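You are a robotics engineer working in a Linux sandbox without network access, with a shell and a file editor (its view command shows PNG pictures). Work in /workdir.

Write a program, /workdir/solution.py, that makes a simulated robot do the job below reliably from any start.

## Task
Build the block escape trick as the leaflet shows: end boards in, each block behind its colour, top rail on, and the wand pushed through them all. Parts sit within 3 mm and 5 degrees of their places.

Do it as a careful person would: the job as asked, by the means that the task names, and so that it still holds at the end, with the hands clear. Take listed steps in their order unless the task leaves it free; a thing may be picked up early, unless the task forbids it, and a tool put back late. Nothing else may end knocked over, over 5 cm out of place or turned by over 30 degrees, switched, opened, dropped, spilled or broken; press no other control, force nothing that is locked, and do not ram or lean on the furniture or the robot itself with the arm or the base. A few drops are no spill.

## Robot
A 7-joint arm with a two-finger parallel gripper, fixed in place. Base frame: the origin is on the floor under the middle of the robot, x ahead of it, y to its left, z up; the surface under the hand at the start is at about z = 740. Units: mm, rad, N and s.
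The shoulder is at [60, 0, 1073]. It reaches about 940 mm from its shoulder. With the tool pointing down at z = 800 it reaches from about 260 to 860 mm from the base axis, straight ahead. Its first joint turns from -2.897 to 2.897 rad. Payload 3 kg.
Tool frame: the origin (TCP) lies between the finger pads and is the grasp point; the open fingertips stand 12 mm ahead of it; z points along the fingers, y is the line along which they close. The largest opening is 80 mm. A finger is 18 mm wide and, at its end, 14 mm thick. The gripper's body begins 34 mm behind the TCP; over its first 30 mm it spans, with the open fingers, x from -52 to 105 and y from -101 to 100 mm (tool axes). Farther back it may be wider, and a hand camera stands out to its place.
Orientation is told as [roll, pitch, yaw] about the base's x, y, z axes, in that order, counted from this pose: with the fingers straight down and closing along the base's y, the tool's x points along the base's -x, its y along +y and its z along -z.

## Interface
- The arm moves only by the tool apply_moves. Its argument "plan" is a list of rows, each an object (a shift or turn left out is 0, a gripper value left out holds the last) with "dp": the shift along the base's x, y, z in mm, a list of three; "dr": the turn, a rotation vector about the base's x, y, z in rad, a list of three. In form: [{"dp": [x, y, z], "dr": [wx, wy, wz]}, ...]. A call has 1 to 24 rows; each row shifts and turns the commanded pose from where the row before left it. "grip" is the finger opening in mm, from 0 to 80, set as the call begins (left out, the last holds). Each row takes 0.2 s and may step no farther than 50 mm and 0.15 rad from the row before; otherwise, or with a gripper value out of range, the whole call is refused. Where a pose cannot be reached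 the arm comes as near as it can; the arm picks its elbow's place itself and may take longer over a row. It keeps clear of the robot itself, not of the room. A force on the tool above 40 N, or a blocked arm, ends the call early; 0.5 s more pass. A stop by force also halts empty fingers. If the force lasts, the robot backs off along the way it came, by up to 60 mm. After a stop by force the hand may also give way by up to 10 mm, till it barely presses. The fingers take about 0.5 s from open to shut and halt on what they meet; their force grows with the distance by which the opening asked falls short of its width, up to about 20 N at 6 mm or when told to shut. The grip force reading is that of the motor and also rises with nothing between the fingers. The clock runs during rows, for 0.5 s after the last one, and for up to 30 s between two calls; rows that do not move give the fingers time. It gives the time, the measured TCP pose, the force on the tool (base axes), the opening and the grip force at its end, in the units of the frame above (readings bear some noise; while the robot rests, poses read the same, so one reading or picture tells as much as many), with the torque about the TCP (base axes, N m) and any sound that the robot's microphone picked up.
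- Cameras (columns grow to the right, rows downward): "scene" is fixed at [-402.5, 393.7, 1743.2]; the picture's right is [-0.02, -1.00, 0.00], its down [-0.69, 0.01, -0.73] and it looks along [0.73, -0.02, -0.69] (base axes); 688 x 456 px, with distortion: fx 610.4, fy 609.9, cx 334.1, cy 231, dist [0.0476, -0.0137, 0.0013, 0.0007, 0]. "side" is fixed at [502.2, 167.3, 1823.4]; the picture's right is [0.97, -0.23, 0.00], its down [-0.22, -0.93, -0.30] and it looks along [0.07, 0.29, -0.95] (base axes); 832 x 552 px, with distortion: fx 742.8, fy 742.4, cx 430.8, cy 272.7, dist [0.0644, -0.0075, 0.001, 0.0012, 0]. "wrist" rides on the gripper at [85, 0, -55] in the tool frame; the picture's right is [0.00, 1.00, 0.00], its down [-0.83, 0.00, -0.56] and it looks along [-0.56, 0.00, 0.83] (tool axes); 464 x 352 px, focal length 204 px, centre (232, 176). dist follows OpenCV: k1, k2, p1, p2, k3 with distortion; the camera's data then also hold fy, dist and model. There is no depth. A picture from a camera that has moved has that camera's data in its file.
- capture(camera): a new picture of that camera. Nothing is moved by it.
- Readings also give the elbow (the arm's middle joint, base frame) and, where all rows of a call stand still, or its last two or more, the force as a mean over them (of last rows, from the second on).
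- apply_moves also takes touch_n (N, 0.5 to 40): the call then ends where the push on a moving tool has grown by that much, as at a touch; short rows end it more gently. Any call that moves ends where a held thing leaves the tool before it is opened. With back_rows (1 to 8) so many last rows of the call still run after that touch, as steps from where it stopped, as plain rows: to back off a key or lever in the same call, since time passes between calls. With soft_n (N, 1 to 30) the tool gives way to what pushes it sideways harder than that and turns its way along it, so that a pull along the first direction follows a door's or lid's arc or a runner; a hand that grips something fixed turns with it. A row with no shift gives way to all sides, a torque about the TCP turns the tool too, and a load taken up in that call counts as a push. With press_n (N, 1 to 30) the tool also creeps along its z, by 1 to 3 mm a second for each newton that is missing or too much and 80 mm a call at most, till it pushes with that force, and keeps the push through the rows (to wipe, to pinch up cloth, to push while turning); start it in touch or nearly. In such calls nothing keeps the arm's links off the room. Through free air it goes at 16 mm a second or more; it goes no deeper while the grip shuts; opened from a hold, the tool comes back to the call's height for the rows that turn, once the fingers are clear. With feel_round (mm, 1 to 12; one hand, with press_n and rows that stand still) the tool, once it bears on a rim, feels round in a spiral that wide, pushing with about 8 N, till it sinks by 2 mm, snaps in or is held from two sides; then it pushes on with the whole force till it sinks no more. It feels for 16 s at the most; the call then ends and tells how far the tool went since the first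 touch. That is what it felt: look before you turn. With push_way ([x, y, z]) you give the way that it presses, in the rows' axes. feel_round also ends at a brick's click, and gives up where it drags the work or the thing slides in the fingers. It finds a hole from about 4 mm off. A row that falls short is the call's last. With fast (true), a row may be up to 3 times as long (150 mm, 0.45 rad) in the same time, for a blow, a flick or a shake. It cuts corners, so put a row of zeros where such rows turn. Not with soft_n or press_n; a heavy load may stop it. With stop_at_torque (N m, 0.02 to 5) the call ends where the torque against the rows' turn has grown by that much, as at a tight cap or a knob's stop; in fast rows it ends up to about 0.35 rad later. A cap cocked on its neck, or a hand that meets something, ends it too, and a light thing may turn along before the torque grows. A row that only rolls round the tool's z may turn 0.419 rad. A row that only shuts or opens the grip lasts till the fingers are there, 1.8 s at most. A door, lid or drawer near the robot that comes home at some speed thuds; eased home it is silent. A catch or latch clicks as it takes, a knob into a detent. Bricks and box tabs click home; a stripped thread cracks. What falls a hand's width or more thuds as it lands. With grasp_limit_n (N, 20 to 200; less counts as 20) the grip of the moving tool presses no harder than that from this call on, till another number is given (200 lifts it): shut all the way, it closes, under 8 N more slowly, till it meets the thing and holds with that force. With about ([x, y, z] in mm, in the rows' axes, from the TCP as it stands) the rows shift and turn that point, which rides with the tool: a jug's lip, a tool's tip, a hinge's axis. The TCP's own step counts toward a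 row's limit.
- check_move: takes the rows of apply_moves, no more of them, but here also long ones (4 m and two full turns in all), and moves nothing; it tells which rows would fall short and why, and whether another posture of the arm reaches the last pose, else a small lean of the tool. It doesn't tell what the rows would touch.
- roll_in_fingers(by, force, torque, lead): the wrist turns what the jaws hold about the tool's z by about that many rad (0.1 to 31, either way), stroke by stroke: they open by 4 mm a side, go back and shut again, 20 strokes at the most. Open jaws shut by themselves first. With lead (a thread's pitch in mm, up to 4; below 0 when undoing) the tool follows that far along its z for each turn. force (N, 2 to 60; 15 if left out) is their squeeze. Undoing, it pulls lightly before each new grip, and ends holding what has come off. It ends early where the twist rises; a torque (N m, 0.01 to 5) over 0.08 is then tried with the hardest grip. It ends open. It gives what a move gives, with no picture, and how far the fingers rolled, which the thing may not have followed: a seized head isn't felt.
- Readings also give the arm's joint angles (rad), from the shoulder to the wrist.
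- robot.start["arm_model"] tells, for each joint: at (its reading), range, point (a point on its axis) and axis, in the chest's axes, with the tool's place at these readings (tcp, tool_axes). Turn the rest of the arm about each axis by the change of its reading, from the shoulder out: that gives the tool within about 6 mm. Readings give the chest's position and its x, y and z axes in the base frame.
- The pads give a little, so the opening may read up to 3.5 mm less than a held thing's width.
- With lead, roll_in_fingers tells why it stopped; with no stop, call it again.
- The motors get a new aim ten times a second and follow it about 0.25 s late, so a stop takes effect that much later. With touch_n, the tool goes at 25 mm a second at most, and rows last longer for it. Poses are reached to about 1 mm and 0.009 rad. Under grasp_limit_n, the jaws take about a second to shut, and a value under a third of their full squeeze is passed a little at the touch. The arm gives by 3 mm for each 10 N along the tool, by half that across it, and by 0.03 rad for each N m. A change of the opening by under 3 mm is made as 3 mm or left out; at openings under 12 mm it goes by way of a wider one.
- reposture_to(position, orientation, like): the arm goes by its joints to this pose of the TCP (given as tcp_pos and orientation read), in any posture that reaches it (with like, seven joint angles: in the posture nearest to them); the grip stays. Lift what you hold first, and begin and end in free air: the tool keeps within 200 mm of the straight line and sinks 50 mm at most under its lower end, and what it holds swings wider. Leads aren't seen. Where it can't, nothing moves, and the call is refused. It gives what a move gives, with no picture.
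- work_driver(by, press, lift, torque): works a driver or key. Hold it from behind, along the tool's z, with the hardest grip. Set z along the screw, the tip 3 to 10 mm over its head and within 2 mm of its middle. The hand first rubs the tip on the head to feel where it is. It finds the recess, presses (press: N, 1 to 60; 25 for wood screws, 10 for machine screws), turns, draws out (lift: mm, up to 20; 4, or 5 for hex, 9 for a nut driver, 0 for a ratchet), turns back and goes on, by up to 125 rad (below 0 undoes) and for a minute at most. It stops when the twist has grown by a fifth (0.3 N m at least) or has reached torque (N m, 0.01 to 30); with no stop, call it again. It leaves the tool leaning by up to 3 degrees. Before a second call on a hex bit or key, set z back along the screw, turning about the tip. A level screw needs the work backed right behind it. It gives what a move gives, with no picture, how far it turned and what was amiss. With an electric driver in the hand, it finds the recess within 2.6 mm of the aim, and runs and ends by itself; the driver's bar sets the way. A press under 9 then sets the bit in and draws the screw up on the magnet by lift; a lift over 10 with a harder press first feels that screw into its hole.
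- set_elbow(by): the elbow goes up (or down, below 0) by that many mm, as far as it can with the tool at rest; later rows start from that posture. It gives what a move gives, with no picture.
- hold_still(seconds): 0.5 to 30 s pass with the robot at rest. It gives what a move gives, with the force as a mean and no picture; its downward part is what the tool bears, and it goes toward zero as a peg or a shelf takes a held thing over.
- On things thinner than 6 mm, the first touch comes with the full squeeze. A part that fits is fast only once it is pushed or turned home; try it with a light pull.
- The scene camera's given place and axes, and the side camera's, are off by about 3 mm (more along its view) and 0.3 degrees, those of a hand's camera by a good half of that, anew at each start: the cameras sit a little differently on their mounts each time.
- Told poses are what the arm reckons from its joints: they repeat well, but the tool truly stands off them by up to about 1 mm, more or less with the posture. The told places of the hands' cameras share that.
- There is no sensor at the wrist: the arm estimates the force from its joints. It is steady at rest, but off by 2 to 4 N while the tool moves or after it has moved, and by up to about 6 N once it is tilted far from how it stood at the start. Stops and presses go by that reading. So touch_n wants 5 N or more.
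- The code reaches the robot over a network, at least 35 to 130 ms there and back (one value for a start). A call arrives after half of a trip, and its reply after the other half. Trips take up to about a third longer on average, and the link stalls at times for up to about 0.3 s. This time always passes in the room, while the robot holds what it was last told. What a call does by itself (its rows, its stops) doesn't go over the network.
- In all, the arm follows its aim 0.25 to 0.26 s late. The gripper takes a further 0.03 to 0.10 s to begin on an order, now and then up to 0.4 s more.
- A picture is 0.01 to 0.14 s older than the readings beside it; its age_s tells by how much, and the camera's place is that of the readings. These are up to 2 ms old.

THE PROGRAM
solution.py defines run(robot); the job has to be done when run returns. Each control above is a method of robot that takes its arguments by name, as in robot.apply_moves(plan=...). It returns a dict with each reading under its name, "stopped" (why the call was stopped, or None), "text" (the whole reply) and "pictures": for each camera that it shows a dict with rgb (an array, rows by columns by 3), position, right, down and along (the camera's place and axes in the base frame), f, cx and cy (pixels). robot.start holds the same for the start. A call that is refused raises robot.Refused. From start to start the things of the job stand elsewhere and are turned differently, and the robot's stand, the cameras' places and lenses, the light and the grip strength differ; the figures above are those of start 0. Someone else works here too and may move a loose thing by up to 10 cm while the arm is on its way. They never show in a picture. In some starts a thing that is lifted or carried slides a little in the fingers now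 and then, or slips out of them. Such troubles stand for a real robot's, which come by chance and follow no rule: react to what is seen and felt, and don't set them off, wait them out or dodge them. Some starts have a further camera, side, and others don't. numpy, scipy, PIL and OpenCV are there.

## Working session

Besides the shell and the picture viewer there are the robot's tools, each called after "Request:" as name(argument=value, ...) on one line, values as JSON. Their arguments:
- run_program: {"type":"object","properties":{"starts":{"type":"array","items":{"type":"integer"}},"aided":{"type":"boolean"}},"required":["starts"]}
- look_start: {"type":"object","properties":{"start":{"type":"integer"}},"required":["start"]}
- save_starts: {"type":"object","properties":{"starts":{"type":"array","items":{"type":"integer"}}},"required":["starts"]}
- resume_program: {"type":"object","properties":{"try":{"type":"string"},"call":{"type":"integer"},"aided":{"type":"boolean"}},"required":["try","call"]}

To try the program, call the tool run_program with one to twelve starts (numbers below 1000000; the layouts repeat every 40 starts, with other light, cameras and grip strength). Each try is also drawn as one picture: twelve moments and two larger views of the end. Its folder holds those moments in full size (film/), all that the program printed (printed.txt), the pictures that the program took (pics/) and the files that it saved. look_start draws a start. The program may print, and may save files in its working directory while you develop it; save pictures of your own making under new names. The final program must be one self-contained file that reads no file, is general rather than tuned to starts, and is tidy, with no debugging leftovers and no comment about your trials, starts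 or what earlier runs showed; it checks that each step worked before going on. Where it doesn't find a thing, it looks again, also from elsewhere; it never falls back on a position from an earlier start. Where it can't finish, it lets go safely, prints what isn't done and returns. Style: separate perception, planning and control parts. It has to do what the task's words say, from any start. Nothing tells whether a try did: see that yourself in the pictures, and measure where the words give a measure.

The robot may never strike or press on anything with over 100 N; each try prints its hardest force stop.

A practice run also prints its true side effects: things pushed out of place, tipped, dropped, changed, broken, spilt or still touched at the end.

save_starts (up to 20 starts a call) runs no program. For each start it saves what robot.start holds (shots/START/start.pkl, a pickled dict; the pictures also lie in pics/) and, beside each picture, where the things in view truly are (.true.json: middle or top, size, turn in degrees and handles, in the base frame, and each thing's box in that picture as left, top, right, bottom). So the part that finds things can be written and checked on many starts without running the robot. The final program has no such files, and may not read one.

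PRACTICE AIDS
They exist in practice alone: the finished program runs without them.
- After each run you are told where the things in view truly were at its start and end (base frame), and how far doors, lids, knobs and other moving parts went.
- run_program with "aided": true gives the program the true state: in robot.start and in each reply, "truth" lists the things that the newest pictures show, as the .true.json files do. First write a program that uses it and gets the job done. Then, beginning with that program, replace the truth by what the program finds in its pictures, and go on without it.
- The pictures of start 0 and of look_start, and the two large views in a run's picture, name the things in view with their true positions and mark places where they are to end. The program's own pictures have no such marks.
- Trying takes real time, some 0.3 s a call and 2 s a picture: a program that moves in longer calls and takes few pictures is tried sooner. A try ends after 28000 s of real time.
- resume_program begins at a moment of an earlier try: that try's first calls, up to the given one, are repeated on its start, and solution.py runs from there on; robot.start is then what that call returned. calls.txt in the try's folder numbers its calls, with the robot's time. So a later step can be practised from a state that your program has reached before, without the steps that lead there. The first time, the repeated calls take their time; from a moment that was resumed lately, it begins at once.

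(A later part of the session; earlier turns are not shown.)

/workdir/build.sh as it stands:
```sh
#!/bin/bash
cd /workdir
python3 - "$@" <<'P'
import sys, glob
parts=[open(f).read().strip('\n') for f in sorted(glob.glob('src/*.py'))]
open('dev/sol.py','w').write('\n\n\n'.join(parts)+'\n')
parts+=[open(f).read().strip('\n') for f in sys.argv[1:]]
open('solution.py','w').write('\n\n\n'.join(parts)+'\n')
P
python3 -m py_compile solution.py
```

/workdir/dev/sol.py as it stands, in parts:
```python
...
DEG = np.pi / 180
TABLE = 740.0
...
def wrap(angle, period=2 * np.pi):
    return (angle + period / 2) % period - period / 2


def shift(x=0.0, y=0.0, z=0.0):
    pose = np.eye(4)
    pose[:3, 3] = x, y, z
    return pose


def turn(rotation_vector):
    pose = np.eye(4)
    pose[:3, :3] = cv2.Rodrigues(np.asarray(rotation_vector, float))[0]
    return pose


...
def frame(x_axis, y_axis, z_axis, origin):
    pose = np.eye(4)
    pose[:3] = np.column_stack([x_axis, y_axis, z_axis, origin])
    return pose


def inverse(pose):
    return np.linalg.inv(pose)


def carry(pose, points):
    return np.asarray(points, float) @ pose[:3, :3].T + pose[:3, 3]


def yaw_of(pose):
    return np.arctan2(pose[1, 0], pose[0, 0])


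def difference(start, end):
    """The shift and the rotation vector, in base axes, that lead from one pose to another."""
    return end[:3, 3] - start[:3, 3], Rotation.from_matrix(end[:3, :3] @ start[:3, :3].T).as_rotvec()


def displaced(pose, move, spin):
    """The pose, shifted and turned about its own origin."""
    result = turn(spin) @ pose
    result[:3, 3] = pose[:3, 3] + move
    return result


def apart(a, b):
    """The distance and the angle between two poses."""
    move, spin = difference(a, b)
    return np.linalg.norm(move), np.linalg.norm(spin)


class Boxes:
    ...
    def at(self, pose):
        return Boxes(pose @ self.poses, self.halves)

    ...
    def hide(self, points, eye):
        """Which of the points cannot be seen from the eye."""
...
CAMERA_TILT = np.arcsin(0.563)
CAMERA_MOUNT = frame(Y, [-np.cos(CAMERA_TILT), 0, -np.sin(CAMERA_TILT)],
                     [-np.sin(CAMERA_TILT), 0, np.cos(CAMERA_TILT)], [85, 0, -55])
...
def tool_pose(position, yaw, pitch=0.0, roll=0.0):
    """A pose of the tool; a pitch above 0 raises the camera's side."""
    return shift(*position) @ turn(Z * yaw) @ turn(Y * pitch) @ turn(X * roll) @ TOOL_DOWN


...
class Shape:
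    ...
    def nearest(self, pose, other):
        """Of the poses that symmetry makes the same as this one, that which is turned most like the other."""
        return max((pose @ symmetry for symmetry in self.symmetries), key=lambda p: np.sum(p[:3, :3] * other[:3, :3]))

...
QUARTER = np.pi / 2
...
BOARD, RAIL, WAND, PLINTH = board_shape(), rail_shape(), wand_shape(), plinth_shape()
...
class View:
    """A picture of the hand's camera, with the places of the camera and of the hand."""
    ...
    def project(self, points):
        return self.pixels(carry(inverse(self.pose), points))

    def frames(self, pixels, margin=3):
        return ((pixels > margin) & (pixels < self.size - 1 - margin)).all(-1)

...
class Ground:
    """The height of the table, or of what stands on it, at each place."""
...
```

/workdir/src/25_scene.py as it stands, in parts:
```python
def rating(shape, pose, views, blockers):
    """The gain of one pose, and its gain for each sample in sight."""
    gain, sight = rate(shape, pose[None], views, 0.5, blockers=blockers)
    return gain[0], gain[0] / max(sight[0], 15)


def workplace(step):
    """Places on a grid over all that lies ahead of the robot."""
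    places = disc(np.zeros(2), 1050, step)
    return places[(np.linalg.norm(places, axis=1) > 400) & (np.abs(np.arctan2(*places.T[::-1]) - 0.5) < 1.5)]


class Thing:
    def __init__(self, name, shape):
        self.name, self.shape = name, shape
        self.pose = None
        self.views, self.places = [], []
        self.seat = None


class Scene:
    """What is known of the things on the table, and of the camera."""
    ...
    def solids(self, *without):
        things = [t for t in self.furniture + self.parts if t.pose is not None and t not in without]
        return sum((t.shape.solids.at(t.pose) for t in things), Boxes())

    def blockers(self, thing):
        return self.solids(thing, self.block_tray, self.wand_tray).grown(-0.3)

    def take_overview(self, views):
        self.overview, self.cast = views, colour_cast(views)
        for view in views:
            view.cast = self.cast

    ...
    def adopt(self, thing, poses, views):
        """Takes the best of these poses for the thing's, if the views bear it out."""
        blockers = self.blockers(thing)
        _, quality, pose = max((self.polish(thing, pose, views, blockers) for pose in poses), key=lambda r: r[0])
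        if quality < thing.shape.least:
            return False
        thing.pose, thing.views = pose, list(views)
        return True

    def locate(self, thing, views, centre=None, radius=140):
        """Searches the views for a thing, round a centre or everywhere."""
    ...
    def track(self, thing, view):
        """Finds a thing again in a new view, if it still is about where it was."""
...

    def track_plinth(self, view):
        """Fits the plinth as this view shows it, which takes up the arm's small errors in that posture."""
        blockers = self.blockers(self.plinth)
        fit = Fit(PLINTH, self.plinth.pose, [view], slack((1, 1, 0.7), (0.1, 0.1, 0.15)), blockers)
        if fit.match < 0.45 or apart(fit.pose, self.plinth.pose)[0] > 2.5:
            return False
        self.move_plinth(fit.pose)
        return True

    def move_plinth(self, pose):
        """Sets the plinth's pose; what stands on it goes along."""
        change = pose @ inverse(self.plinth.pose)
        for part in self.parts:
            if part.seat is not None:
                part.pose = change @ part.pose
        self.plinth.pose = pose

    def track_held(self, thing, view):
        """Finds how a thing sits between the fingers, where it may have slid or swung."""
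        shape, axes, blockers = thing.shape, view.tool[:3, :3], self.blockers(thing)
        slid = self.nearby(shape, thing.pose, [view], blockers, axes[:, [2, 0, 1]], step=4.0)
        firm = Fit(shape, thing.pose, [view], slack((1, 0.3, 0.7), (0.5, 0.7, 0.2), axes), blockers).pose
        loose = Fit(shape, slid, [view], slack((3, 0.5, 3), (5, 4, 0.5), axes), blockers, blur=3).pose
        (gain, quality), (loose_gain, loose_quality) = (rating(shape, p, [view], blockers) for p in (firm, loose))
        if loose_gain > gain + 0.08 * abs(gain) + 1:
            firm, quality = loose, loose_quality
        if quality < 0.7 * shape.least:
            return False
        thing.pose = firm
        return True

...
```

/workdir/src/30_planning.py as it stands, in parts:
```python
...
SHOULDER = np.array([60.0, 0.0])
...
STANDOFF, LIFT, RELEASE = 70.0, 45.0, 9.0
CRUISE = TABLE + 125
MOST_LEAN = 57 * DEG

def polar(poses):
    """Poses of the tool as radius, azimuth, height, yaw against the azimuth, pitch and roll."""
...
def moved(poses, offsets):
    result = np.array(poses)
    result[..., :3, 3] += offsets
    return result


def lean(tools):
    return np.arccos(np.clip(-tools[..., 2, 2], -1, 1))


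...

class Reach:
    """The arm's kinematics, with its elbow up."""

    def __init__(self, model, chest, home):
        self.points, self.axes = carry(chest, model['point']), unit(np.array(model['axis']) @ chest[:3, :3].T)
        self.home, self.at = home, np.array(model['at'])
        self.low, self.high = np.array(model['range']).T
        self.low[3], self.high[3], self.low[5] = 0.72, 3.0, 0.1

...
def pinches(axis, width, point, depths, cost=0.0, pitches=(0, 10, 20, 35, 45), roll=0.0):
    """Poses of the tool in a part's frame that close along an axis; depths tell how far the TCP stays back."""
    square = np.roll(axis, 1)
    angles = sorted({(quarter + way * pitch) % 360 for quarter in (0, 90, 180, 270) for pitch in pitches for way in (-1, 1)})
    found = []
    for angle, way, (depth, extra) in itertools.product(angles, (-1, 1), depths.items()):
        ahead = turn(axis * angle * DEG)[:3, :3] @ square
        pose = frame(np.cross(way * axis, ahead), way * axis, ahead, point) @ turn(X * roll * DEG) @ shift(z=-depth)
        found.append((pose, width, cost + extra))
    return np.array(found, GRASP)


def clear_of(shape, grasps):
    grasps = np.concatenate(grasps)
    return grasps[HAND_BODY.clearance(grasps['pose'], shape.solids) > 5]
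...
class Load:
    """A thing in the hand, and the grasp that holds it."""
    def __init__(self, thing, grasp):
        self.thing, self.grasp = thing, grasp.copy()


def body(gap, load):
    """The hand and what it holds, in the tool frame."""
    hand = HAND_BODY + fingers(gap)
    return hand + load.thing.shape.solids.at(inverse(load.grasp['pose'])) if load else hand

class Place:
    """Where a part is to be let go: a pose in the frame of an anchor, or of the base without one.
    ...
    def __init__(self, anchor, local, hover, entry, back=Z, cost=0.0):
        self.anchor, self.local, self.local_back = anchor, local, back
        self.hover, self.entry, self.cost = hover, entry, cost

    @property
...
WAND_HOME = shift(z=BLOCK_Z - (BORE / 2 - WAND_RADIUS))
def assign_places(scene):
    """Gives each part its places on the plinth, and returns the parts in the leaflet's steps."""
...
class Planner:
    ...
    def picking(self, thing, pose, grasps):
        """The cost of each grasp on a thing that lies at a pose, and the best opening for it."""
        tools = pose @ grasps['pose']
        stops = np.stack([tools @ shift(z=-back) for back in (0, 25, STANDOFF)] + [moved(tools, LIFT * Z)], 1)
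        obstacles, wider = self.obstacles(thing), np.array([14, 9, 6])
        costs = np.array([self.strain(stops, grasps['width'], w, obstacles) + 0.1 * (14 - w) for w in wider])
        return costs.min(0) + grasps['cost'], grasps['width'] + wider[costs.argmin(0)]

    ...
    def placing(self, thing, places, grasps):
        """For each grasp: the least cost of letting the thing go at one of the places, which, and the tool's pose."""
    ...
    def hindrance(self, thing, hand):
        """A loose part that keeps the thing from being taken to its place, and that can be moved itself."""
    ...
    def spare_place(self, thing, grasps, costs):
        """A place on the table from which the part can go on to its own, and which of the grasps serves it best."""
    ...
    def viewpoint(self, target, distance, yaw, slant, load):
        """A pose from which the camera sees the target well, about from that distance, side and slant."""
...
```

```bash
cd /workdir && python3 - <<'E'
s=open('src/30_planning.py').read()
s=s.replace("""        found = []
        for pose in poses[:90]:
            place = Place(None, pose, hover=LIFT, entry=0)
            cost = costs + self.placing(thing, [place], grasps)[0]
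            if np.isfinite(cost.min()):
                usable = onward[lean(pose @ onward['pose']) < MOST_LEAN]
                total = cost.min() + self.picking(thing, pose, usable)[0].min()
                found += [(total, place, cost.argmin())] if np.isfinite(total) else []
""","""        found = []
        for pose in poses[:90]:
            places = [Place(None, moved(pose, rise * Z), hover=LIFT, entry=0, cost=rise) for rise in (0, 4, 8)]
            cost, which, _ = self.placing(thing, places, grasps)
            best = (costs + cost).argmin()
            if np.isfinite(cost[best]):
                usable = onward[lean(pose @ onward['pose']) < MOST_LEAN]
                total = (costs + cost)[best] + self.picking(thing, pose, usable)[0].min()
                found += [(total, places[which[best]], best)] if np.isfinite(total) else []
""")
open('src/30_planning.py','w').write(s)

s=open('src/25_scene.py').read()
s=s.replace("""        self.pose = None
        self.views, self.places = [], []
        self.seat = None
""","""        self.pose = self.seat = self.whereabouts = None
        self.views, self.places = [], []

    def lose(self, whereabouts):
        self.pose, self.seat, self.views, self.whereabouts = None, None, [], whereabouts[:2].copy()
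""")
s=s.replace("""    def track_plinth(self, view):""","""    def in_sight(self, thing, view):
        corners = thing.shape.solids.at(thing.pose).corners()
        ahead = carry(inverse(view.pose), corners)[:, 2] > 0
        hidden = (self.blockers(thing) + view.hand).hide(corners + 2 * Z, view.eye)
        return np.mean(ahead & view.frames(view.project(corners)) & ~hidden) > 0.6

    def refresh(self, things, views):
        \"\"\"Looks near by for those of the things that the views do not show where they are believed to be.\"\"\"
        for thing in things:
            showing = [view for view in views if thing.pose is not None and self.in_sight(thing, view)]
            if not showing:
                continue
            before, earlier = thing.pose, thing.views
            gain, quality = rating(thing.shape, before, showing, self.blockers(thing))
            if quality < 0.8 * thing.shape.least and self.locate(thing, views, before[:3, 3], 115):
                found, thing.pose = thing.pose, before
                if rating(thing.shape, found, views, self.blockers(thing))[0] > 1.5 * max(gain, 0) + 12:
                    self.move(thing, found)
                else:
                    thing.views = earlier

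    def track_plinth(self, view):""")
a=s.index('    def move_plinth('); b=s.index('    def track_held(')
s=s[:a]+'''    def move(self, thing, pose):
        """Sets a thing's pose; the parts that are seated in it go along."""
        for part in self.parts:
            if part.seat is not None and part.seat.anchor is thing:
                part.pose = pose @ inverse(thing.pose) @ part.pose
        thing.pose = pose

'''+s[b:]
s=s.replace("self.move_plinth(fit.pose)","self.move(self.plinth, fit.pose)")
s=s.replace("""        thing.pose, thing.views = pose, list(views)
        return True""","""        thing.pose, thing.views = pose, list(views)
        return True""")
s=s.replace("""        thing.pose = firm
        return True""","""        thing.pose = max((firm @ other for other in shape.lookalikes), key=lambda p: rating(shape, p, [view], blockers)[0])
        return True""")
open('src/25_scene.py','w').write(s)
E
cat > src/40_control.py <<'E'
# ======================================================================================
# Control
# ======================================================================================

TOUCH = 7.0
SEATED = 2.5, 4 * DEG
NUDGES = [(0, 0), (0, 0), (1, 0), (-1, 0), (0, 1), (0, -1), (1, 1), (-1, -1), (1, -1), (-1, 1)]


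class Setback(Exception):
    """A step went wrong in a way that a new look and a new try may mend."""


class Trouble(Exception):
    """The job cannot be finished."""


class Arm:
    """The robot's controls, in terms of poses."""

    def __init__(self, robot):
        self.robot = robot
        self.read(robot.start)
        self.aim = self.pose

    def read(self, reply):
        self.pose = tool_pose(reply['tcp_pos'], *reply['orientation'][::-1])
        self.gap, self.joints = reply['finger_gap'], reply['joint angles']

    def call(self, control, **arguments):
        """Runs a control that moves, and tells whether it ran to its end."""
        try:
            reply = control(**arguments)
        except self.robot.Refused as refusal:
            raise Setback(f'a move was refused ({refusal})') from refusal
        self.read(reply)
        done = not reply['stopped'] and 'out of reach' not in reply['text']
        if not done:
            self.aim = self.pose
        return done

    def follow(self, poses, step=48.0, **options):
        """Goes through the poses in straight lines; tells whether it got to the last."""
        rows = []
        for pose in poses:
            move, spin = difference(self.aim, pose)
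            count = int(max(np.linalg.norm(move) / step, np.linalg.norm(spin) / 0.145)) + 1
            rows += [{'dp': (move / count).tolist(), 'dr': (spin / count).tolist()}] * count
            self.aim = pose
        return all(self.call(self.robot.apply_moves, plan=rows[k:k + 24], **options) for k in range(0, len(rows), 24))

    def feel(self, pose):
        """Goes slowly towards a pose, and stops at a touch."""
        return self.follow([pose], step=5.0, touch_n=TOUCH)

    def settle(self, goal, back, lever):
        """Takes out the error across the way back, also that of a point as far from the tool as the lever."""
        for _ in range(3):
            move, spin = difference(self.pose, goal)
            move -= back * (move @ back)
            if np.linalg.norm(move) + lever * np.linalg.norm(spin) < 0.8:
                break
            aim = displaced(self.aim, 0.6 * move, 0.6 * spin)
            self.follow([moved(aim, 4 * back), aim])

    def grip(self, gap):
        self.follow([self.aim] * 3, grip=float(gap))

    def holds(self, width):
        return -5.0 < self.gap - width < 3.0

    def raise_elbow(self):
        if abs(self.joints[2]) > 0.6:
            self.call(self.robot.set_elbow, by=400)

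    def picture(self):
        return self.robot.capture(camera='wrist')['pictures']['wrist']


class Builder:
    """Does the job, step by step, and checks each step."""

    def __init__(self, robot):
        start = robot.start
        self.arm, self.scene, self.load = Arm(robot), Scene(), None
        chest = frame(*start['chest axes'], start['chest position'])
        self.planner = Planner(self.scene, Reach(start['arm_model'], chest, self.arm.pose))
        self.heading = heading_of(start['pictures']['scene'])

    # ---------------------------------------------------------------- moving and looking

    def move(self, poses, **options):
        if not self.arm.follow(poses, **options):
            raise Setback('the arm was stopped on its way')

    def travel(self, goal, gap=None):
        path = self.planner.path(self.arm.aim, goal, max(gap or 0, self.arm.gap), self.load)
        if path is None:
            raise Setback('there is no clear way')
        self.move([*path, goal], **({'grip': float(gap)} if gap else {}))

    def look(self):
        return View(self.arm.picture(), self.arm.pose, self.arm.gap, self.scene.mount, self.scene.cast)

    def look_at(self, target, distance, twists, slant=32 * DEG):
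        """Views of a target, with the hand turned by about so many degrees from the way outwards."""
        views = []
        for twist in twists:
            yaw = np.arctan2(*(target[:2] - SHOULDER)[::-1]) + twist * DEG
            pose = self.planner.viewpoint(target, distance, yaw, slant, self.load)
            if pose is not None:
                self.travel(pose)
                views.append(self.look())
        return views

    def persist(self, action, *arguments, tries=4):
        """Runs an action till it goes through without a setback."""
        for _ in range(tries):
            try:
                return action(*arguments)
            except Setback as setback:
                reason = setback
                self.recover()
        raise Trouble(reason)

    def recover(self):
        """Notes a load that has slipped out, and brings the hand up into the open."""
        if self.load and not self.arm.holds(self.load.grasp['width']):
            self.load.thing.lose(self.arm.pose[:3, 3])
            self.load = None
        if self.arm.aim[2, 3] < CRUISE - 30:
            self.arm.feel(moved(self.arm.aim, (CRUISE - 30 - self.arm.aim[2, 3]) * Z))
        self.arm.raise_elbow()

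    # ---------------------------------------------------------------- finding the things

    def survey(self):
        """Looks over the table from above, and finds the large things."""
        scene = self.scene
        self.move([moved(self.arm.aim, max(SURVEY_CLEAR - self.arm.aim[2, 3], 0) * Z)])
        views = []
        for sweep in survey_sweeps(self.heading):
            for pose in sweep:
                self.travel(pose)
                views.append(self.look())
            scene.take_overview(views)
            if all([thing.pose is not None or scene.locate(thing, views) for thing in scene.furniture]):
                break
        if scene.plinth.pose is None:
            raise Trouble('the plinth was not found')

    def calibrate(self):
        """Looks at the plinth from all sides, to learn its place and how the camera sits on the hand."""
        scene = self.scene
        views = self.look_at(scene.plinth.pose[:3, 3], 170, (180, 90, 0, -90))
        if not scene.calibrate(views):
            self.hunt(scene.plinth)
            raise Setback('the plinth is not where it was seen')
        for thing in scene.furniture[1:]:
            if thing.pose is not None:
                scene.adopt(thing, [thing.pose], scene.overview + views)

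    def find_parts(self):
        scene = self.scene
        for tray, parts in ((scene.wand_tray, scene.parts[-2:]), (scene.block_tray, scene.parts[:-2])):
            centre = (scene.plinth if tray.pose is None else tray).pose[:3, 3]
            views = scene.overview if tray is scene.wand_tray else self.look_at(centre, 230, (-45, 45))
            for part in parts:
                part.lose(centre)
                scene.locate(part, views, centre, 60 if tray is scene.wand_tray else 140)
        for part in scene.parts:
            if part.pose is None:
                self.hunt(part)

    def hunt(self, thing):
        """Looks for a thing round where it was last known to be, then farther and farther off."""
        scene = self.scene
        last = thing.whereabouts if thing.pose is None else thing.pose[:2, 3]
        tiles = sorted(workplace(190), key=lambda tile: np.linalg.norm(tile - last))
        twist = polar(self.arm.aim)[3] / DEG
        for turned, centre in [(0, last), (90, last)] + [(45, tile) for tile in tiles[:14]]:
            sides = np.array([0, 80]) + np.clip(twist - 40, -90, 20) + turned
            views = self.look_at(np.append(centre, TABLE + 15), 180 + thing.shape.radius, sides)
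            scene.refresh([other for other in scene.furniture[:3] + scene.parts if self.is_at_rest(other, thing)], views)
            before = thing.pose
            if views and scene.locate(thing, views, centre):
                if before is not None:
                    found, thing.pose = thing.pose, before
                    scene.move(thing, found)
                return
        raise Trouble(f'the {thing.name} was not found')

    def is_at_rest(self, other, thing):
        """Whether another thing than this one lies loose."""
        return other is not thing and other.seat is None and not (self.load and other is self.load.thing)

    def sight_plinth(self, view):
        if not self.scene.track_plinth(view):
            self.hunt(self.scene.plinth)
            raise Setback('the plinth is not where it was')

    def sight_load(self, view):
        thing, grasp = self.load.thing, self.load.grasp
        thing.pose = view.tool @ inverse(grasp['pose'])
        if not self.arm.holds(grasp['width']):
            raise Setback(f'the {thing.name} slipped out')
        if self.scene.track_held(thing, view):
            grasp['pose'] = inverse(thing.pose) @ view.tool

    # ---------------------------------------------------------------- taking hold

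    def approach(self, thing, plan):
        """Brings the open hand in front of a grasp that was planned on a look from there; returns that plan."""
        scene = self.scene
        for looks in range(5):
            chosen = plan(thing, self.arm.aim)
            if chosen is None:
                return None
            standoff = thing.pose @ chosen[0]['pose'] @ shift(z=-STANDOFF)
            distance, angle = apart(standoff, self.arm.aim)
            if looks and distance < 20 and angle < 12 * DEG:
                return chosen
            self.travel(standoff, chosen[1])
            view = self.look()
            if not scene.track(thing, view):
                thing.lose(thing.pose[:3, 3])
                raise Setback(f'the {thing.name} is not where it was')
            scene.refresh([part for part in scene.parts if self.is_at_rest(part, thing)], [view])
        raise Setback(f'the {thing.name} could not be made out well')

    def seize(self, thing, grasp, gap):
        tool = thing.pose @ grasp['pose']
        standoff = tool @ shift(z=-STANDOFF)
        self.move([standoff, tool @ shift(z=-30)], step=25.0, grip=float(gap))
        self.arm.feel(tool)
        if apart(self.arm.pose, tool)[0] < 2.5:
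            self.arm.grip(0)
            if self.arm.holds(grasp['width']):
                self.load = Load(thing, grasp)
                self.load.allow_for(inverse(tool) @ self.arm.pose)
                return
            self.arm.grip(gap)
        self.planner.failed.append(tool)
        self.arm.follow([standoff], step=15.0)
        raise Setback(f'the {thing.name} could not be gripped')

    def fetch(self, thing, direct):
        """Takes up a part; tells whether there was a grasp for it."""
        if thing.pose is None:
            self.hunt(thing)
        thing.seat = None
        chosen = self.approach(thing, lambda part, hand: self.planner.grasp(part, hand, direct))
        if chosen:
            self.seize(thing, *chosen)
            thing.views = []
            raised = moved(self.arm.aim, LIFT * Z)
            self.move([moved(self.arm.aim, 15 * Z)], step=8.0)
            self.move([raised], step=15.0)
        return bool(chosen)

    # ---------------------------------------------------------------- setting down

    def present(self, places):
        """Brings the load in front of one of the places; returns it, and the tool's pose for letting go there."""
        thing = self.load.thing
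        for looks in range(4):
            thing.pose = self.arm.pose @ inverse(self.load.grasp['pose'])
            chosen = self.planner.place(self.load, places)
            if chosen is None:
                return None
            place, goal = chosen
            hover = moved(goal, place.back * place.hover)
            distance, angle = apart(hover, self.arm.aim)
            if looks and distance < 15 and angle < 10 * DEG:
                return chosen
            sideways = abs(place.back[2]) < 0.5
            if sideways:
                self.travel(moved(goal, 90 * Z))
                self.sight_plinth(self.look())
            self.travel(hover)
            view = self.look()
            self.sight_load(view)
            if place.anchor and not sideways:
                self.sight_plinth(view)
        raise Setback(f'the {thing.name} does not keep still in the fingers')

    def insert(self, place, goal):
        """Guides the load into its place, and makes sure that it went all the way."""
        arm, back, thing = self.arm, place.back, self.load.thing
        across = np.cross(back, place.pose[:3, 1]), place.pose[:3, 1]
        if place.anchor:
            goal = moved(goal, (2.0 if thing.shape is WAND else 1.0) * np.dot(NUDGES[place.misses % len(NUDGES)], across))
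        hover, mouth = moved(goal, back * place.hover), moved(goal, back * (place.entry + 3))
        self.move([hover])
        if arm.feel(mouth):
            if place.anchor:
                arm.settle(mouth, back, thing.shape.radius * 0.7)
            arm.feel(moved(arm.aim, -back * (place.entry + 3 + 2.5 * back[2])))
        if not arm.holds(self.load.grasp['width']):
            raise Setback(f'the {thing.name} slipped out')
        short = (arm.pose - goal)[:3, 3] @ back
        if short > (30 if thing.shape is WAND else 2.2 if place.anchor else 8):
            place.misses += 1
            arm.follow([hover], step=12.0)
            raise Setback(f'the {thing.name} did not go in')

    def let_go(self, like):
        """Opens the fingers and backs off; the thing is taken to lie as it was held."""
        thing, grasp = self.load.thing, self.load.grasp
        thing.pose = thing.shape.nearest(self.arm.pose @ inverse(grasp['pose']), like)
        thing.views, self.load = [], None
        self.arm.grip(grasp['width'] + RELEASE)
        self.move([self.arm.aim @ shift(z=-back) for back in (8, 20, 40, STANDOFF)])

    def deliver(self, direct):
        """Sets the load in its place or, where that cannot be done with this grasp, on a spare place."""
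        thing = self.load.thing
        chosen = self.present(thing.places) if direct else None
        if chosen is None:
            spare = self.planner.spare_place(thing, self.load.grasp[None], 0)
            chosen = spare and self.present([spare[0]])
        if chosen is None:
            raise Setback(f'there is nowhere to set the {thing.name} down')
        place = chosen[0]
        self.insert(*chosen)
        self.let_go(place.pose)
        if place.anchor:
            thing.seat = place
            thing.pose = place.pose if thing.shape is not WAND else self.lying_in_holes(thing.pose)
            self.check(thing, self.look())
        else:
            Ground().settle(thing.shape, thing.pose[None])

    def lying_in_holes(self, pose):
        plinth = self.scene.plinth.pose
        return plinth @ shift(x=(inverse(plinth) @ pose)[0, 3]) @ WAND_HOME

    def check(self, thing, view):
        """Makes sure that the view shows a part in its seat."""
        scene = self.scene
        scene.track_plinth(view)
        if not scene.track(thing, view):
            thing.lose(thing.pose[:3, 3])
            raise Setback(f'the {thing.name} is not to be seen in its place')
        if thing.shape is WAND:
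            distance, angle = thing.shape.distance(thing.pose, self.lying_in_holes(thing.pose))
            fine = distance < 8 and angle < 8 * DEG
        else:
            fine = np.less(thing.shape.distance(thing.pose, thing.seat.pose), SEATED).all()
        if not fine:
            thing.seat = None
            raise Setback(f'the {thing.name} does not sit right')

    # ---------------------------------------------------------------- the steps of the job

    def carry_on(self, thing):
        """Takes a part one move nearer to its place, or first moves a part that is in its way."""
        if not self.load and not self.fetch(thing, direct=True):
            other = self.planner.hindrance(thing, self.arm.aim)
            if other is None:
                self.hunt(thing)
            if other is None or not self.fetch(other, direct=False):
                raise Setback(f'there is no way to take hold of the {thing.name}')
        self.deliver(direct=self.load.thing is thing)

    def install(self, thing):
        for _ in range(6):
            self.persist(self.carry_on, thing, tries=10)
            if thing.seat:
                return
        raise Trouble(f'the {thing.name} could not be brought to its place')

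    def wand_offset(self):
        return abs((inverse(self.scene.plinth.pose) @ self.scene.wand.pose)[0, 3])

    def push_wand(self):
        """Takes the wand by its free end and pushes it farther in."""
        wand = self.scene.wand
        chosen = self.approach(wand, self.planner.stroke)
        if chosen is None:
            raise Setback('there is no way to take hold of the wand')
        grasp, gap, way = chosen
        self.seize(wand, grasp, gap)
        self.arm.feel(moved(self.arm.aim, way))
        self.let_go(wand.pose)
        wand.pose = self.lying_in_holes(wand.pose)
        self.check(wand, self.look())

    def build(self):
        self.persist(self.survey)
        self.persist(self.calibrate)
        self.persist(self.find_parts)
        for step in assign_places(self.scene):
            while waiting := [part for part in step if part.seat is None]:
                easy = (p for p in waiting if p.pose is not None and self.planner.grasp(p, self.arm.aim, indirect=False))
                self.install(next(easy, waiting[0]) if len(waiting) > 1 else waiting[0])
        for _ in range(10):
            if self.wand_offset() < 1.2:
                return
            self.persist(self.push_wand)
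        raise Trouble('the wand could not be pushed home')


def run(robot):
    builder = Builder(robot)
    try:
        builder.build()
    except Trouble as trouble:
        print('Not finished:', trouble)
E
python3 - <<'E'
s=open('/workdir/src/30_planning.py').read()
s=s.replace("""        self.thing, self.grasp = thing, grasp.copy()
""","""        self.thing, self.grasp = thing, grasp.copy()

    def allow_for(self, error):
        \"\"\"Takes in that part of the tool's error in grasping which the closing fingers do not take out.\"\"\"
        move, spin = difference(np.eye(4), error)
        self.grasp['pose'] = self.grasp['pose'] @ shift(move[0], 0, move[2]) @ turn(Y * spin[1])
""")
s=s.replace("self.hover, self.entry, self.cost = hover, entry, cost\n","self.hover, self.entry, self.cost, self.misses = hover, entry, cost, 0\n")
s=s.replace('''class Reach:''','''def heading_of(picture):
    """The azimuth of the place on the table that a fixed camera looks at."""
    eye, along = np.array(picture['position']), np.array(picture['along'])
    return np.arctan2(*(eye + along * (TABLE - eye[2]) / along[2])[1::-1])


def survey_sweeps(heading):
    """Poses from which the camera looks straight down from high up: a first sweep, and two for a second look."""
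    def pose(azimuth, radius):
        azimuth = heading + azimuth * DEG
        tool = tool_pose((0, 0, 0), azimuth + QUARTER, CAMERA_TILT)
        return moved(tool, (radius * np.cos(azimuth), radius * np.sin(azimuth), 1170) - (tool @ CAMERA_MOUNT)[:3, 3])

    return [[pose(azimuth, radius) for azimuth in azimuths]
            for radius, azimuths in ((650, (-32, -5, 22, 48)), (560, (62, 35, 8, -19)), (690, (-50, -20, 10, 40)))]


class Reach:''')
s=s.replace("CRUISE = TABLE + 125\n","CRUISE, SURVEY_CLEAR = TABLE + 125, TABLE + 335\n")
open('/workdir/src/30_planning.py','w').write(s)
E
cat > dev/hook.py <<'E'
# ---- development hook: logs calls, views and estimates against the truth
import pickle, time, traceback, json
np.set_printoptions(precision=1, suppress=True, linewidth=200)
LOG = dict(views=[], events=[])
STATE = dict(truth={}, clock=0.0, n=0, pic=0)
NAMES = {'plinth': 'weighted plinth', 'wand': 'black wand', 'basket': 'washing basket', 'leaflet': 'block escape leaflet'}


def say(*a):
    print(f"[{STATE['clock']:.0f}s c{STATE['n']} p{STATE['pic']}]", *a)


class Proxy:
    def __init__(self, robot):
        self.robot = robot

    def __getattr__(self, name):
        target = getattr(self.robot, name)
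        if name in ('start', 'Refused'):
            return target

        def call(**k):
            r = target(**k)
            STATE['n'] += 1
            STATE['clock'] = r.get('clock', STATE['clock'])
            if name == 'capture':
                STATE['pic'] += 1
                STATE['raw'] = r['pictures']['wrist']
                STATE['truth'] = r.get('truth') or []
            else:
                STATE['reply'] = r
                if (r['stopped'] and 'touch' not in str(r['stopped'])) or 'out of reach' in r['text']:
                    say('   STOP', r['stopped'], [l[:160] for l in r['text'].split('\n') if 'reach' in l], r['tcp_pos'], r['force'], r['finger_gap'], r['joint angles'])
            return r
        return call


def off_truth(thing):
    ts = [t for t in STATE['truth'] or [] if t['name'] == NAMES.get(thing.name, thing.name)]
    if not ts or thing.pose is None:
        return ''
    t = min(ts, key=lambda t: np.linalg.norm(np.array(t['centre']) - thing.pose[:3, 3]))
    extra = {k: v for k, v in t.items() if k not in ('name', 'centre', 'size', 'yaw', 'box', 'boxes', 'camera')}
    return f"err {thing.pose[:3, 3] - t['centre']} {wrap(yaw_of(thing.pose) - t.get('yaw', 0) * DEG, np.pi) / DEG:.1f}"


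def rel(a, b):
    m, s = difference(np.eye(4), inverse(a) @ b)
    return f'{m} {s / DEG}'


def wrap_method(cls, name, after=None, before=None):
    inner = getattr(cls, name)

    def outer(self, *a, **k):
        ctx = before(self, *a, **k) if before else None
        try:
            r = inner(self, *a, **k)
        except Setback as e:
            if not getattr(e, 'told', False):
                say('SETBACK in', name, ':', e); e.told = True
            raise
        if after:
            after(self, r, ctx, *a, **k)
        return r
    setattr(cls, name, outer)


def qual(sc, t, views):
    return '' if t.pose is None else 'q%.0f/%.2f' % rating(t.shape, t.pose, views, sc.blockers(t))


def after_look(b, v, ctx):
    v.n = STATE['pic']
    LOG['views'].append(dict(n=v.n, call=STATE['n'], pic=STATE['raw'], tool=v.tool, gap=b.arm.gap, mount=b.scene.mount, cast=b.scene.cast, truth=STATE['truth'],
                             poses=[(t.name, None if t.pose is None else t.pose.copy(), t.seat is not None) for t in b.scene.furniture + b.scene.parts],
                             load=b.load and (b.load.thing.name, b.load.grasp['pose'].copy())))


def desc(T):
    p = polar(T); return 'r%.0f tw%.0f p%.0f ro%.0f' % (p[0], p[3] / DEG, p[4] / DEG, p[5] / DEG)


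wrap_method(Builder, 'look', after_look)
wrap_method(Scene, 'locate', lambda sc, r, c, t, views, *a, **k: say('locate', t.name, r, t.pose[:3, 3] if r else '', qual(sc, t, views) if r else '', off_truth(t) if r else ''))
wrap_method(Scene, 'calibrate', lambda sc, r, c, views: say('calibrate', r, rel(np.eye(4), sc.mount), off_truth(sc.plinth)))
wrap_method(Scene, 'track', lambda sc, r, c, t, v: say('  track', t.name, r, rel(c, t.pose), qual(sc, t, [v]), off_truth(t), ('SEAT ' + rel(t.seat.pose, t.shape.nearest(t.pose, t.seat.pose))) if t.seat else ''), lambda sc, t, v: t.pose)
wrap_method(Scene, 'track_held', lambda sc, r, c, t, v: say('  held', t.name, r, rel(c, t.pose), qual(sc, t, [v]), off_truth(t)), lambda sc, t, v: t.pose)
wrap_method(Scene, 'track_plinth', lambda sc, r, c, v: say('  plinth', r, rel(c, sc.plinth.pose), off_truth(sc.plinth)), lambda sc, v: sc.plinth.pose)
wrap_method(Builder, 'seize', lambda b, r, c, t, g, gap: say('SEIZE', t.name, f"w{g['width']:.0f} gap{gap:.0f} at", g['pose'][:3, 3], desc(b.arm.pose), 'read', b.arm.gap, 'off', rel(g['pose'], b.load.grasp['pose'])))
wrap_method(Builder, 'insert', lambda b, r, c, place, goal: say('INSERT', desc(goal), 'spare' if not place.anchor else '', 'mouth', STATE.get('mouth'), 'end', rel(place.pose, b.load.thing.shape.nearest(b.arm.pose @ inverse(b.load.grasp['pose']), place.pose)), STATE['reply']['stopped'] and 'touch', STATE['reply']['force']))
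wrap_method(Arm, 'settle', lambda a, r, c, goal, back, lever: STATE.update(mouth=f"{c[0]} -> {rel(goal, a.pose)} n{STATE['n'] - c[1]}"), lambda a, goal, back, lever: (rel(goal, a.pose), STATE['n']))
wrap_method(Builder, 'hunt', None, lambda b, t: say('HUNT', t.name))
for _n in ('travel', 'move', 'approach', 'present', 'check', 'deliver', 'carry_on', 'calibrate', 'push_wand'):
    wrap_method(Builder, _n)
_run = run


def run(robot):
    t0 = time.process_time()
    try:
        _run(Proxy(robot))
    finally:
        say('cpu', round(time.process_time() - t0))
        pickle.dump(LOG, open('log.pkl', 'wb'))
E
./build.sh dev/hook.py && cd dev && python3 plantest.py 0 22 | grep -i "rail"
```

```text
  top rail      SPARE w40 gap46 at[-120.   -2.    8.] pick r830 tw-74 p-0 ro12 place r653 tw-84 p0 ro12 705 paths 16 9 t=10.4
  top rail       w38 gap52 at[55.  0.  4.] pick r665 tw-78 p0 ro0 place r529 tw18 p0 ro-0 0 paths 5 18 t=2.1
  top rail      SPARE w40 gap46 at[-121.   -2.    8.] pick r838 tw105 p10 ro-12 place r725 tw5 p10 ro-12 660 paths 25 20 t=12.4
  top rail       w38 gap52 at[-55.   0.   4.] pick r550 tw7 p0 ro0 place r612 tw-69 p-0 ro0 0 paths 9 11 t=2.7/workdir/dev/sol.py:1148: UserWarning: Gimbal lock detected. Setting third angle to zero since it is not possible to uniquely determine all angles.
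  + effort(thing.pose @ grasps['pose'][grasp], hovers))
```

Request:
run_program(starts=[5], aided=true)

```text
start 5: the program ran to its end; ended at 308 s after 190 calls; force stops 0; side effects: none; picture: runs/010_start5/film.png
truly, at the start (base frame, mm): weighted plinth middle [539.0, 54.0, 755.0], turned 91.0 degrees; green block middle [629.0, 366.0, 762.0], turned 142.0 degrees; red block middle [571.0, 313.0, 762.0], turned -87.0 degrees; yellow block middle [641.0, 442.0, 762.0], turned -177.0 degrees; purple block middle [577.0, 445.0, 762.0], turned -93.0 degrees; orange block middle [635.0, 310.0, 762.0], turned -3.0 degrees; blue block middle [574.0, 379.0, 762.0], turned -3.0 degrees; end board middle [707.0, 413.0, 774.0], turned -93.0 degrees; end board middle [703.0, 333.0, 774.0], turned -93.0 degrees; top rail middle [745.0, -167.0, 762.0], turned -89.0 degrees; black wand middle [695.0, -168.0, 762.0], turned -89.0 degrees; wand tray middle [723.0, -167.0, 751.0], turned -89.0 degrees
truly, at the end (base frame, mm): weighted plinth middle [539.0, 54.0, 755.0], turned 91.0 degrees; green block middle [540.0, -36.0, 781.0], turned 91.0 degrees; red block middle [539.0, 0.0, 781.0], turned -89.0 degrees; yellow block middle [539.0, 36.0, 781.0], turned 91.0 degrees; purple block middle [578.0, 445.0, 762.0], turned -92.0 degrees; orange block middle [538.0, 108.0, 781.0], turned -89.0 degrees; blue block middle [537.0, 144.0, 781.0], turned -89.0 degrees; end board middle [537.0, 171.0, 786.0], turned -89.0 degrees; end board middle [540.0, -64.0, 786.0], turned -89.0 degrees; top rail middle [745.0, -167.0, 762.0], turned -89.0 degrees; black wand middle [695.0, -168.0, 762.0], turned -89.0 degrees; block tray middle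 [641.0, 376.0, 746.0], turned -92.0 degrees; block escape leaflet middle [895.0, 130.0, 873.0], turned -90.0 degrees; wand tray middle [723.0, -167.0, 751.0], turned -89.0 degrees
range block True [538.8 107.1 778.9] q56/0.27 err [ 0.8 -0.9 -2.1] -0.6
[249s c148 p37]   track orange block False [-0.  0. -0.] [-0. -0.  0.] q15/0.14 err [ 0.8 -0.9 -2.1] -0.6 
[249s c148 p37] SETBACK in approach : the orange block is not where it was
[249s c148 p37] HUNT orange block
[255s c152 p39] locate orange block True [539.5 106.6 779.3] q56/0.27 err [ 1.5 -1.4 -1.7] -0.4
[257s c154 p40]   track orange block False [ 0. -0.  0.] [-0. -0. -0.] q19/0.17 err [ 1.5 -1.4 -1.7] -0.4 
[257s c154 p40] SETBACK in approach : the orange block is not where it was
[257s c154 p40] HUNT orange block
[263s c158 p42] locate orange block True [539.3 107.1 778.8] q56/0.26 err [ 1.3 -0.9 -2.2] -0.5
[266s c160 p43]   track orange block False [-0.  0.  0.] [ 0. -0.  0.] q16/0.15 err [ 1.3 -0.9 -2.2] -0.5 
[266s c160 p43] SETBACK in approach : the orange block is not where it was
[266s c160 p43] HUNT orange block
[272s c164 p45] locate orange block True [539.  107.2 778.8] q57/0.27 err [ 1.  -0.8 -2.2] -0.4
[274s c166 p46]   track orange block False [ 0. -0.  0.] [-0.  0.  0.] q17/0.15 err [ 1.  -0.8 -2.2] -0.4 
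[274s c166 p46] SETBACK in approach : the orange block is not where it was
[274s c166 p46] HUNT orange block
[280s c170 p48] locate orange block True [539.6 106.9 778.9] q54/0.26 err [ 1.6 -1.1 -2.1] -0.3
[282s c172 p49]   track orange block False [0. 0. 0.] [-0.  0.  0.] q17/0.15 err [ 1.6 -1.1 -2.1] -0.3 
[282s c172 p49] SETBACK in approach : the orange block is not where it was
[282s c172 p49] HUNT orange block
[289s c176 p51] locate orange block True [539.1 106.8 779.3] q57/0.27 err [ 1.1 -1.2 -1.7] -0.2
[291s c178 p52]   track orange block False [0. 0. 0.] [-0.  0.  0.] q16/0.14 err [ 1.1 -1.2 -1.7] -0.2 
[291s c178 p52] SETBACK in approach : the orange block is not where it was
[291s c178 p52] HUNT orange block
[297s c182 p54] locate orange block True [539.  107.  779.1] q63/0.30 err [ 1.  -1.  -1.9] -0.4
[299s c184 p55]   track orange block False [0. 0. 0.] [ 0. -0. -0.] q16/0.14 err [ 1.  -1.  -1.9] -0.4 
[299s c184 p55] SETBACK in approach : the orange block is not where it was
[299s c184 p55] HUNT orange block
[305s c188 p57] locate orange block True [539.1 107.  779.1] q56/0.26 err [ 1.1 -1.  -1.9] -0.5
[308s c190 p58]   track orange block False [0. 0. 0.] [ 0.  0. -0.] q17/0.15 err [ 1.1 -1.  -1.9] -0.5 
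[308s c190 p58] SETBACK in approach : the orange block is not where it was
Not finished: the orange block is not where it was
[308s c190 p58] cpu 38
```

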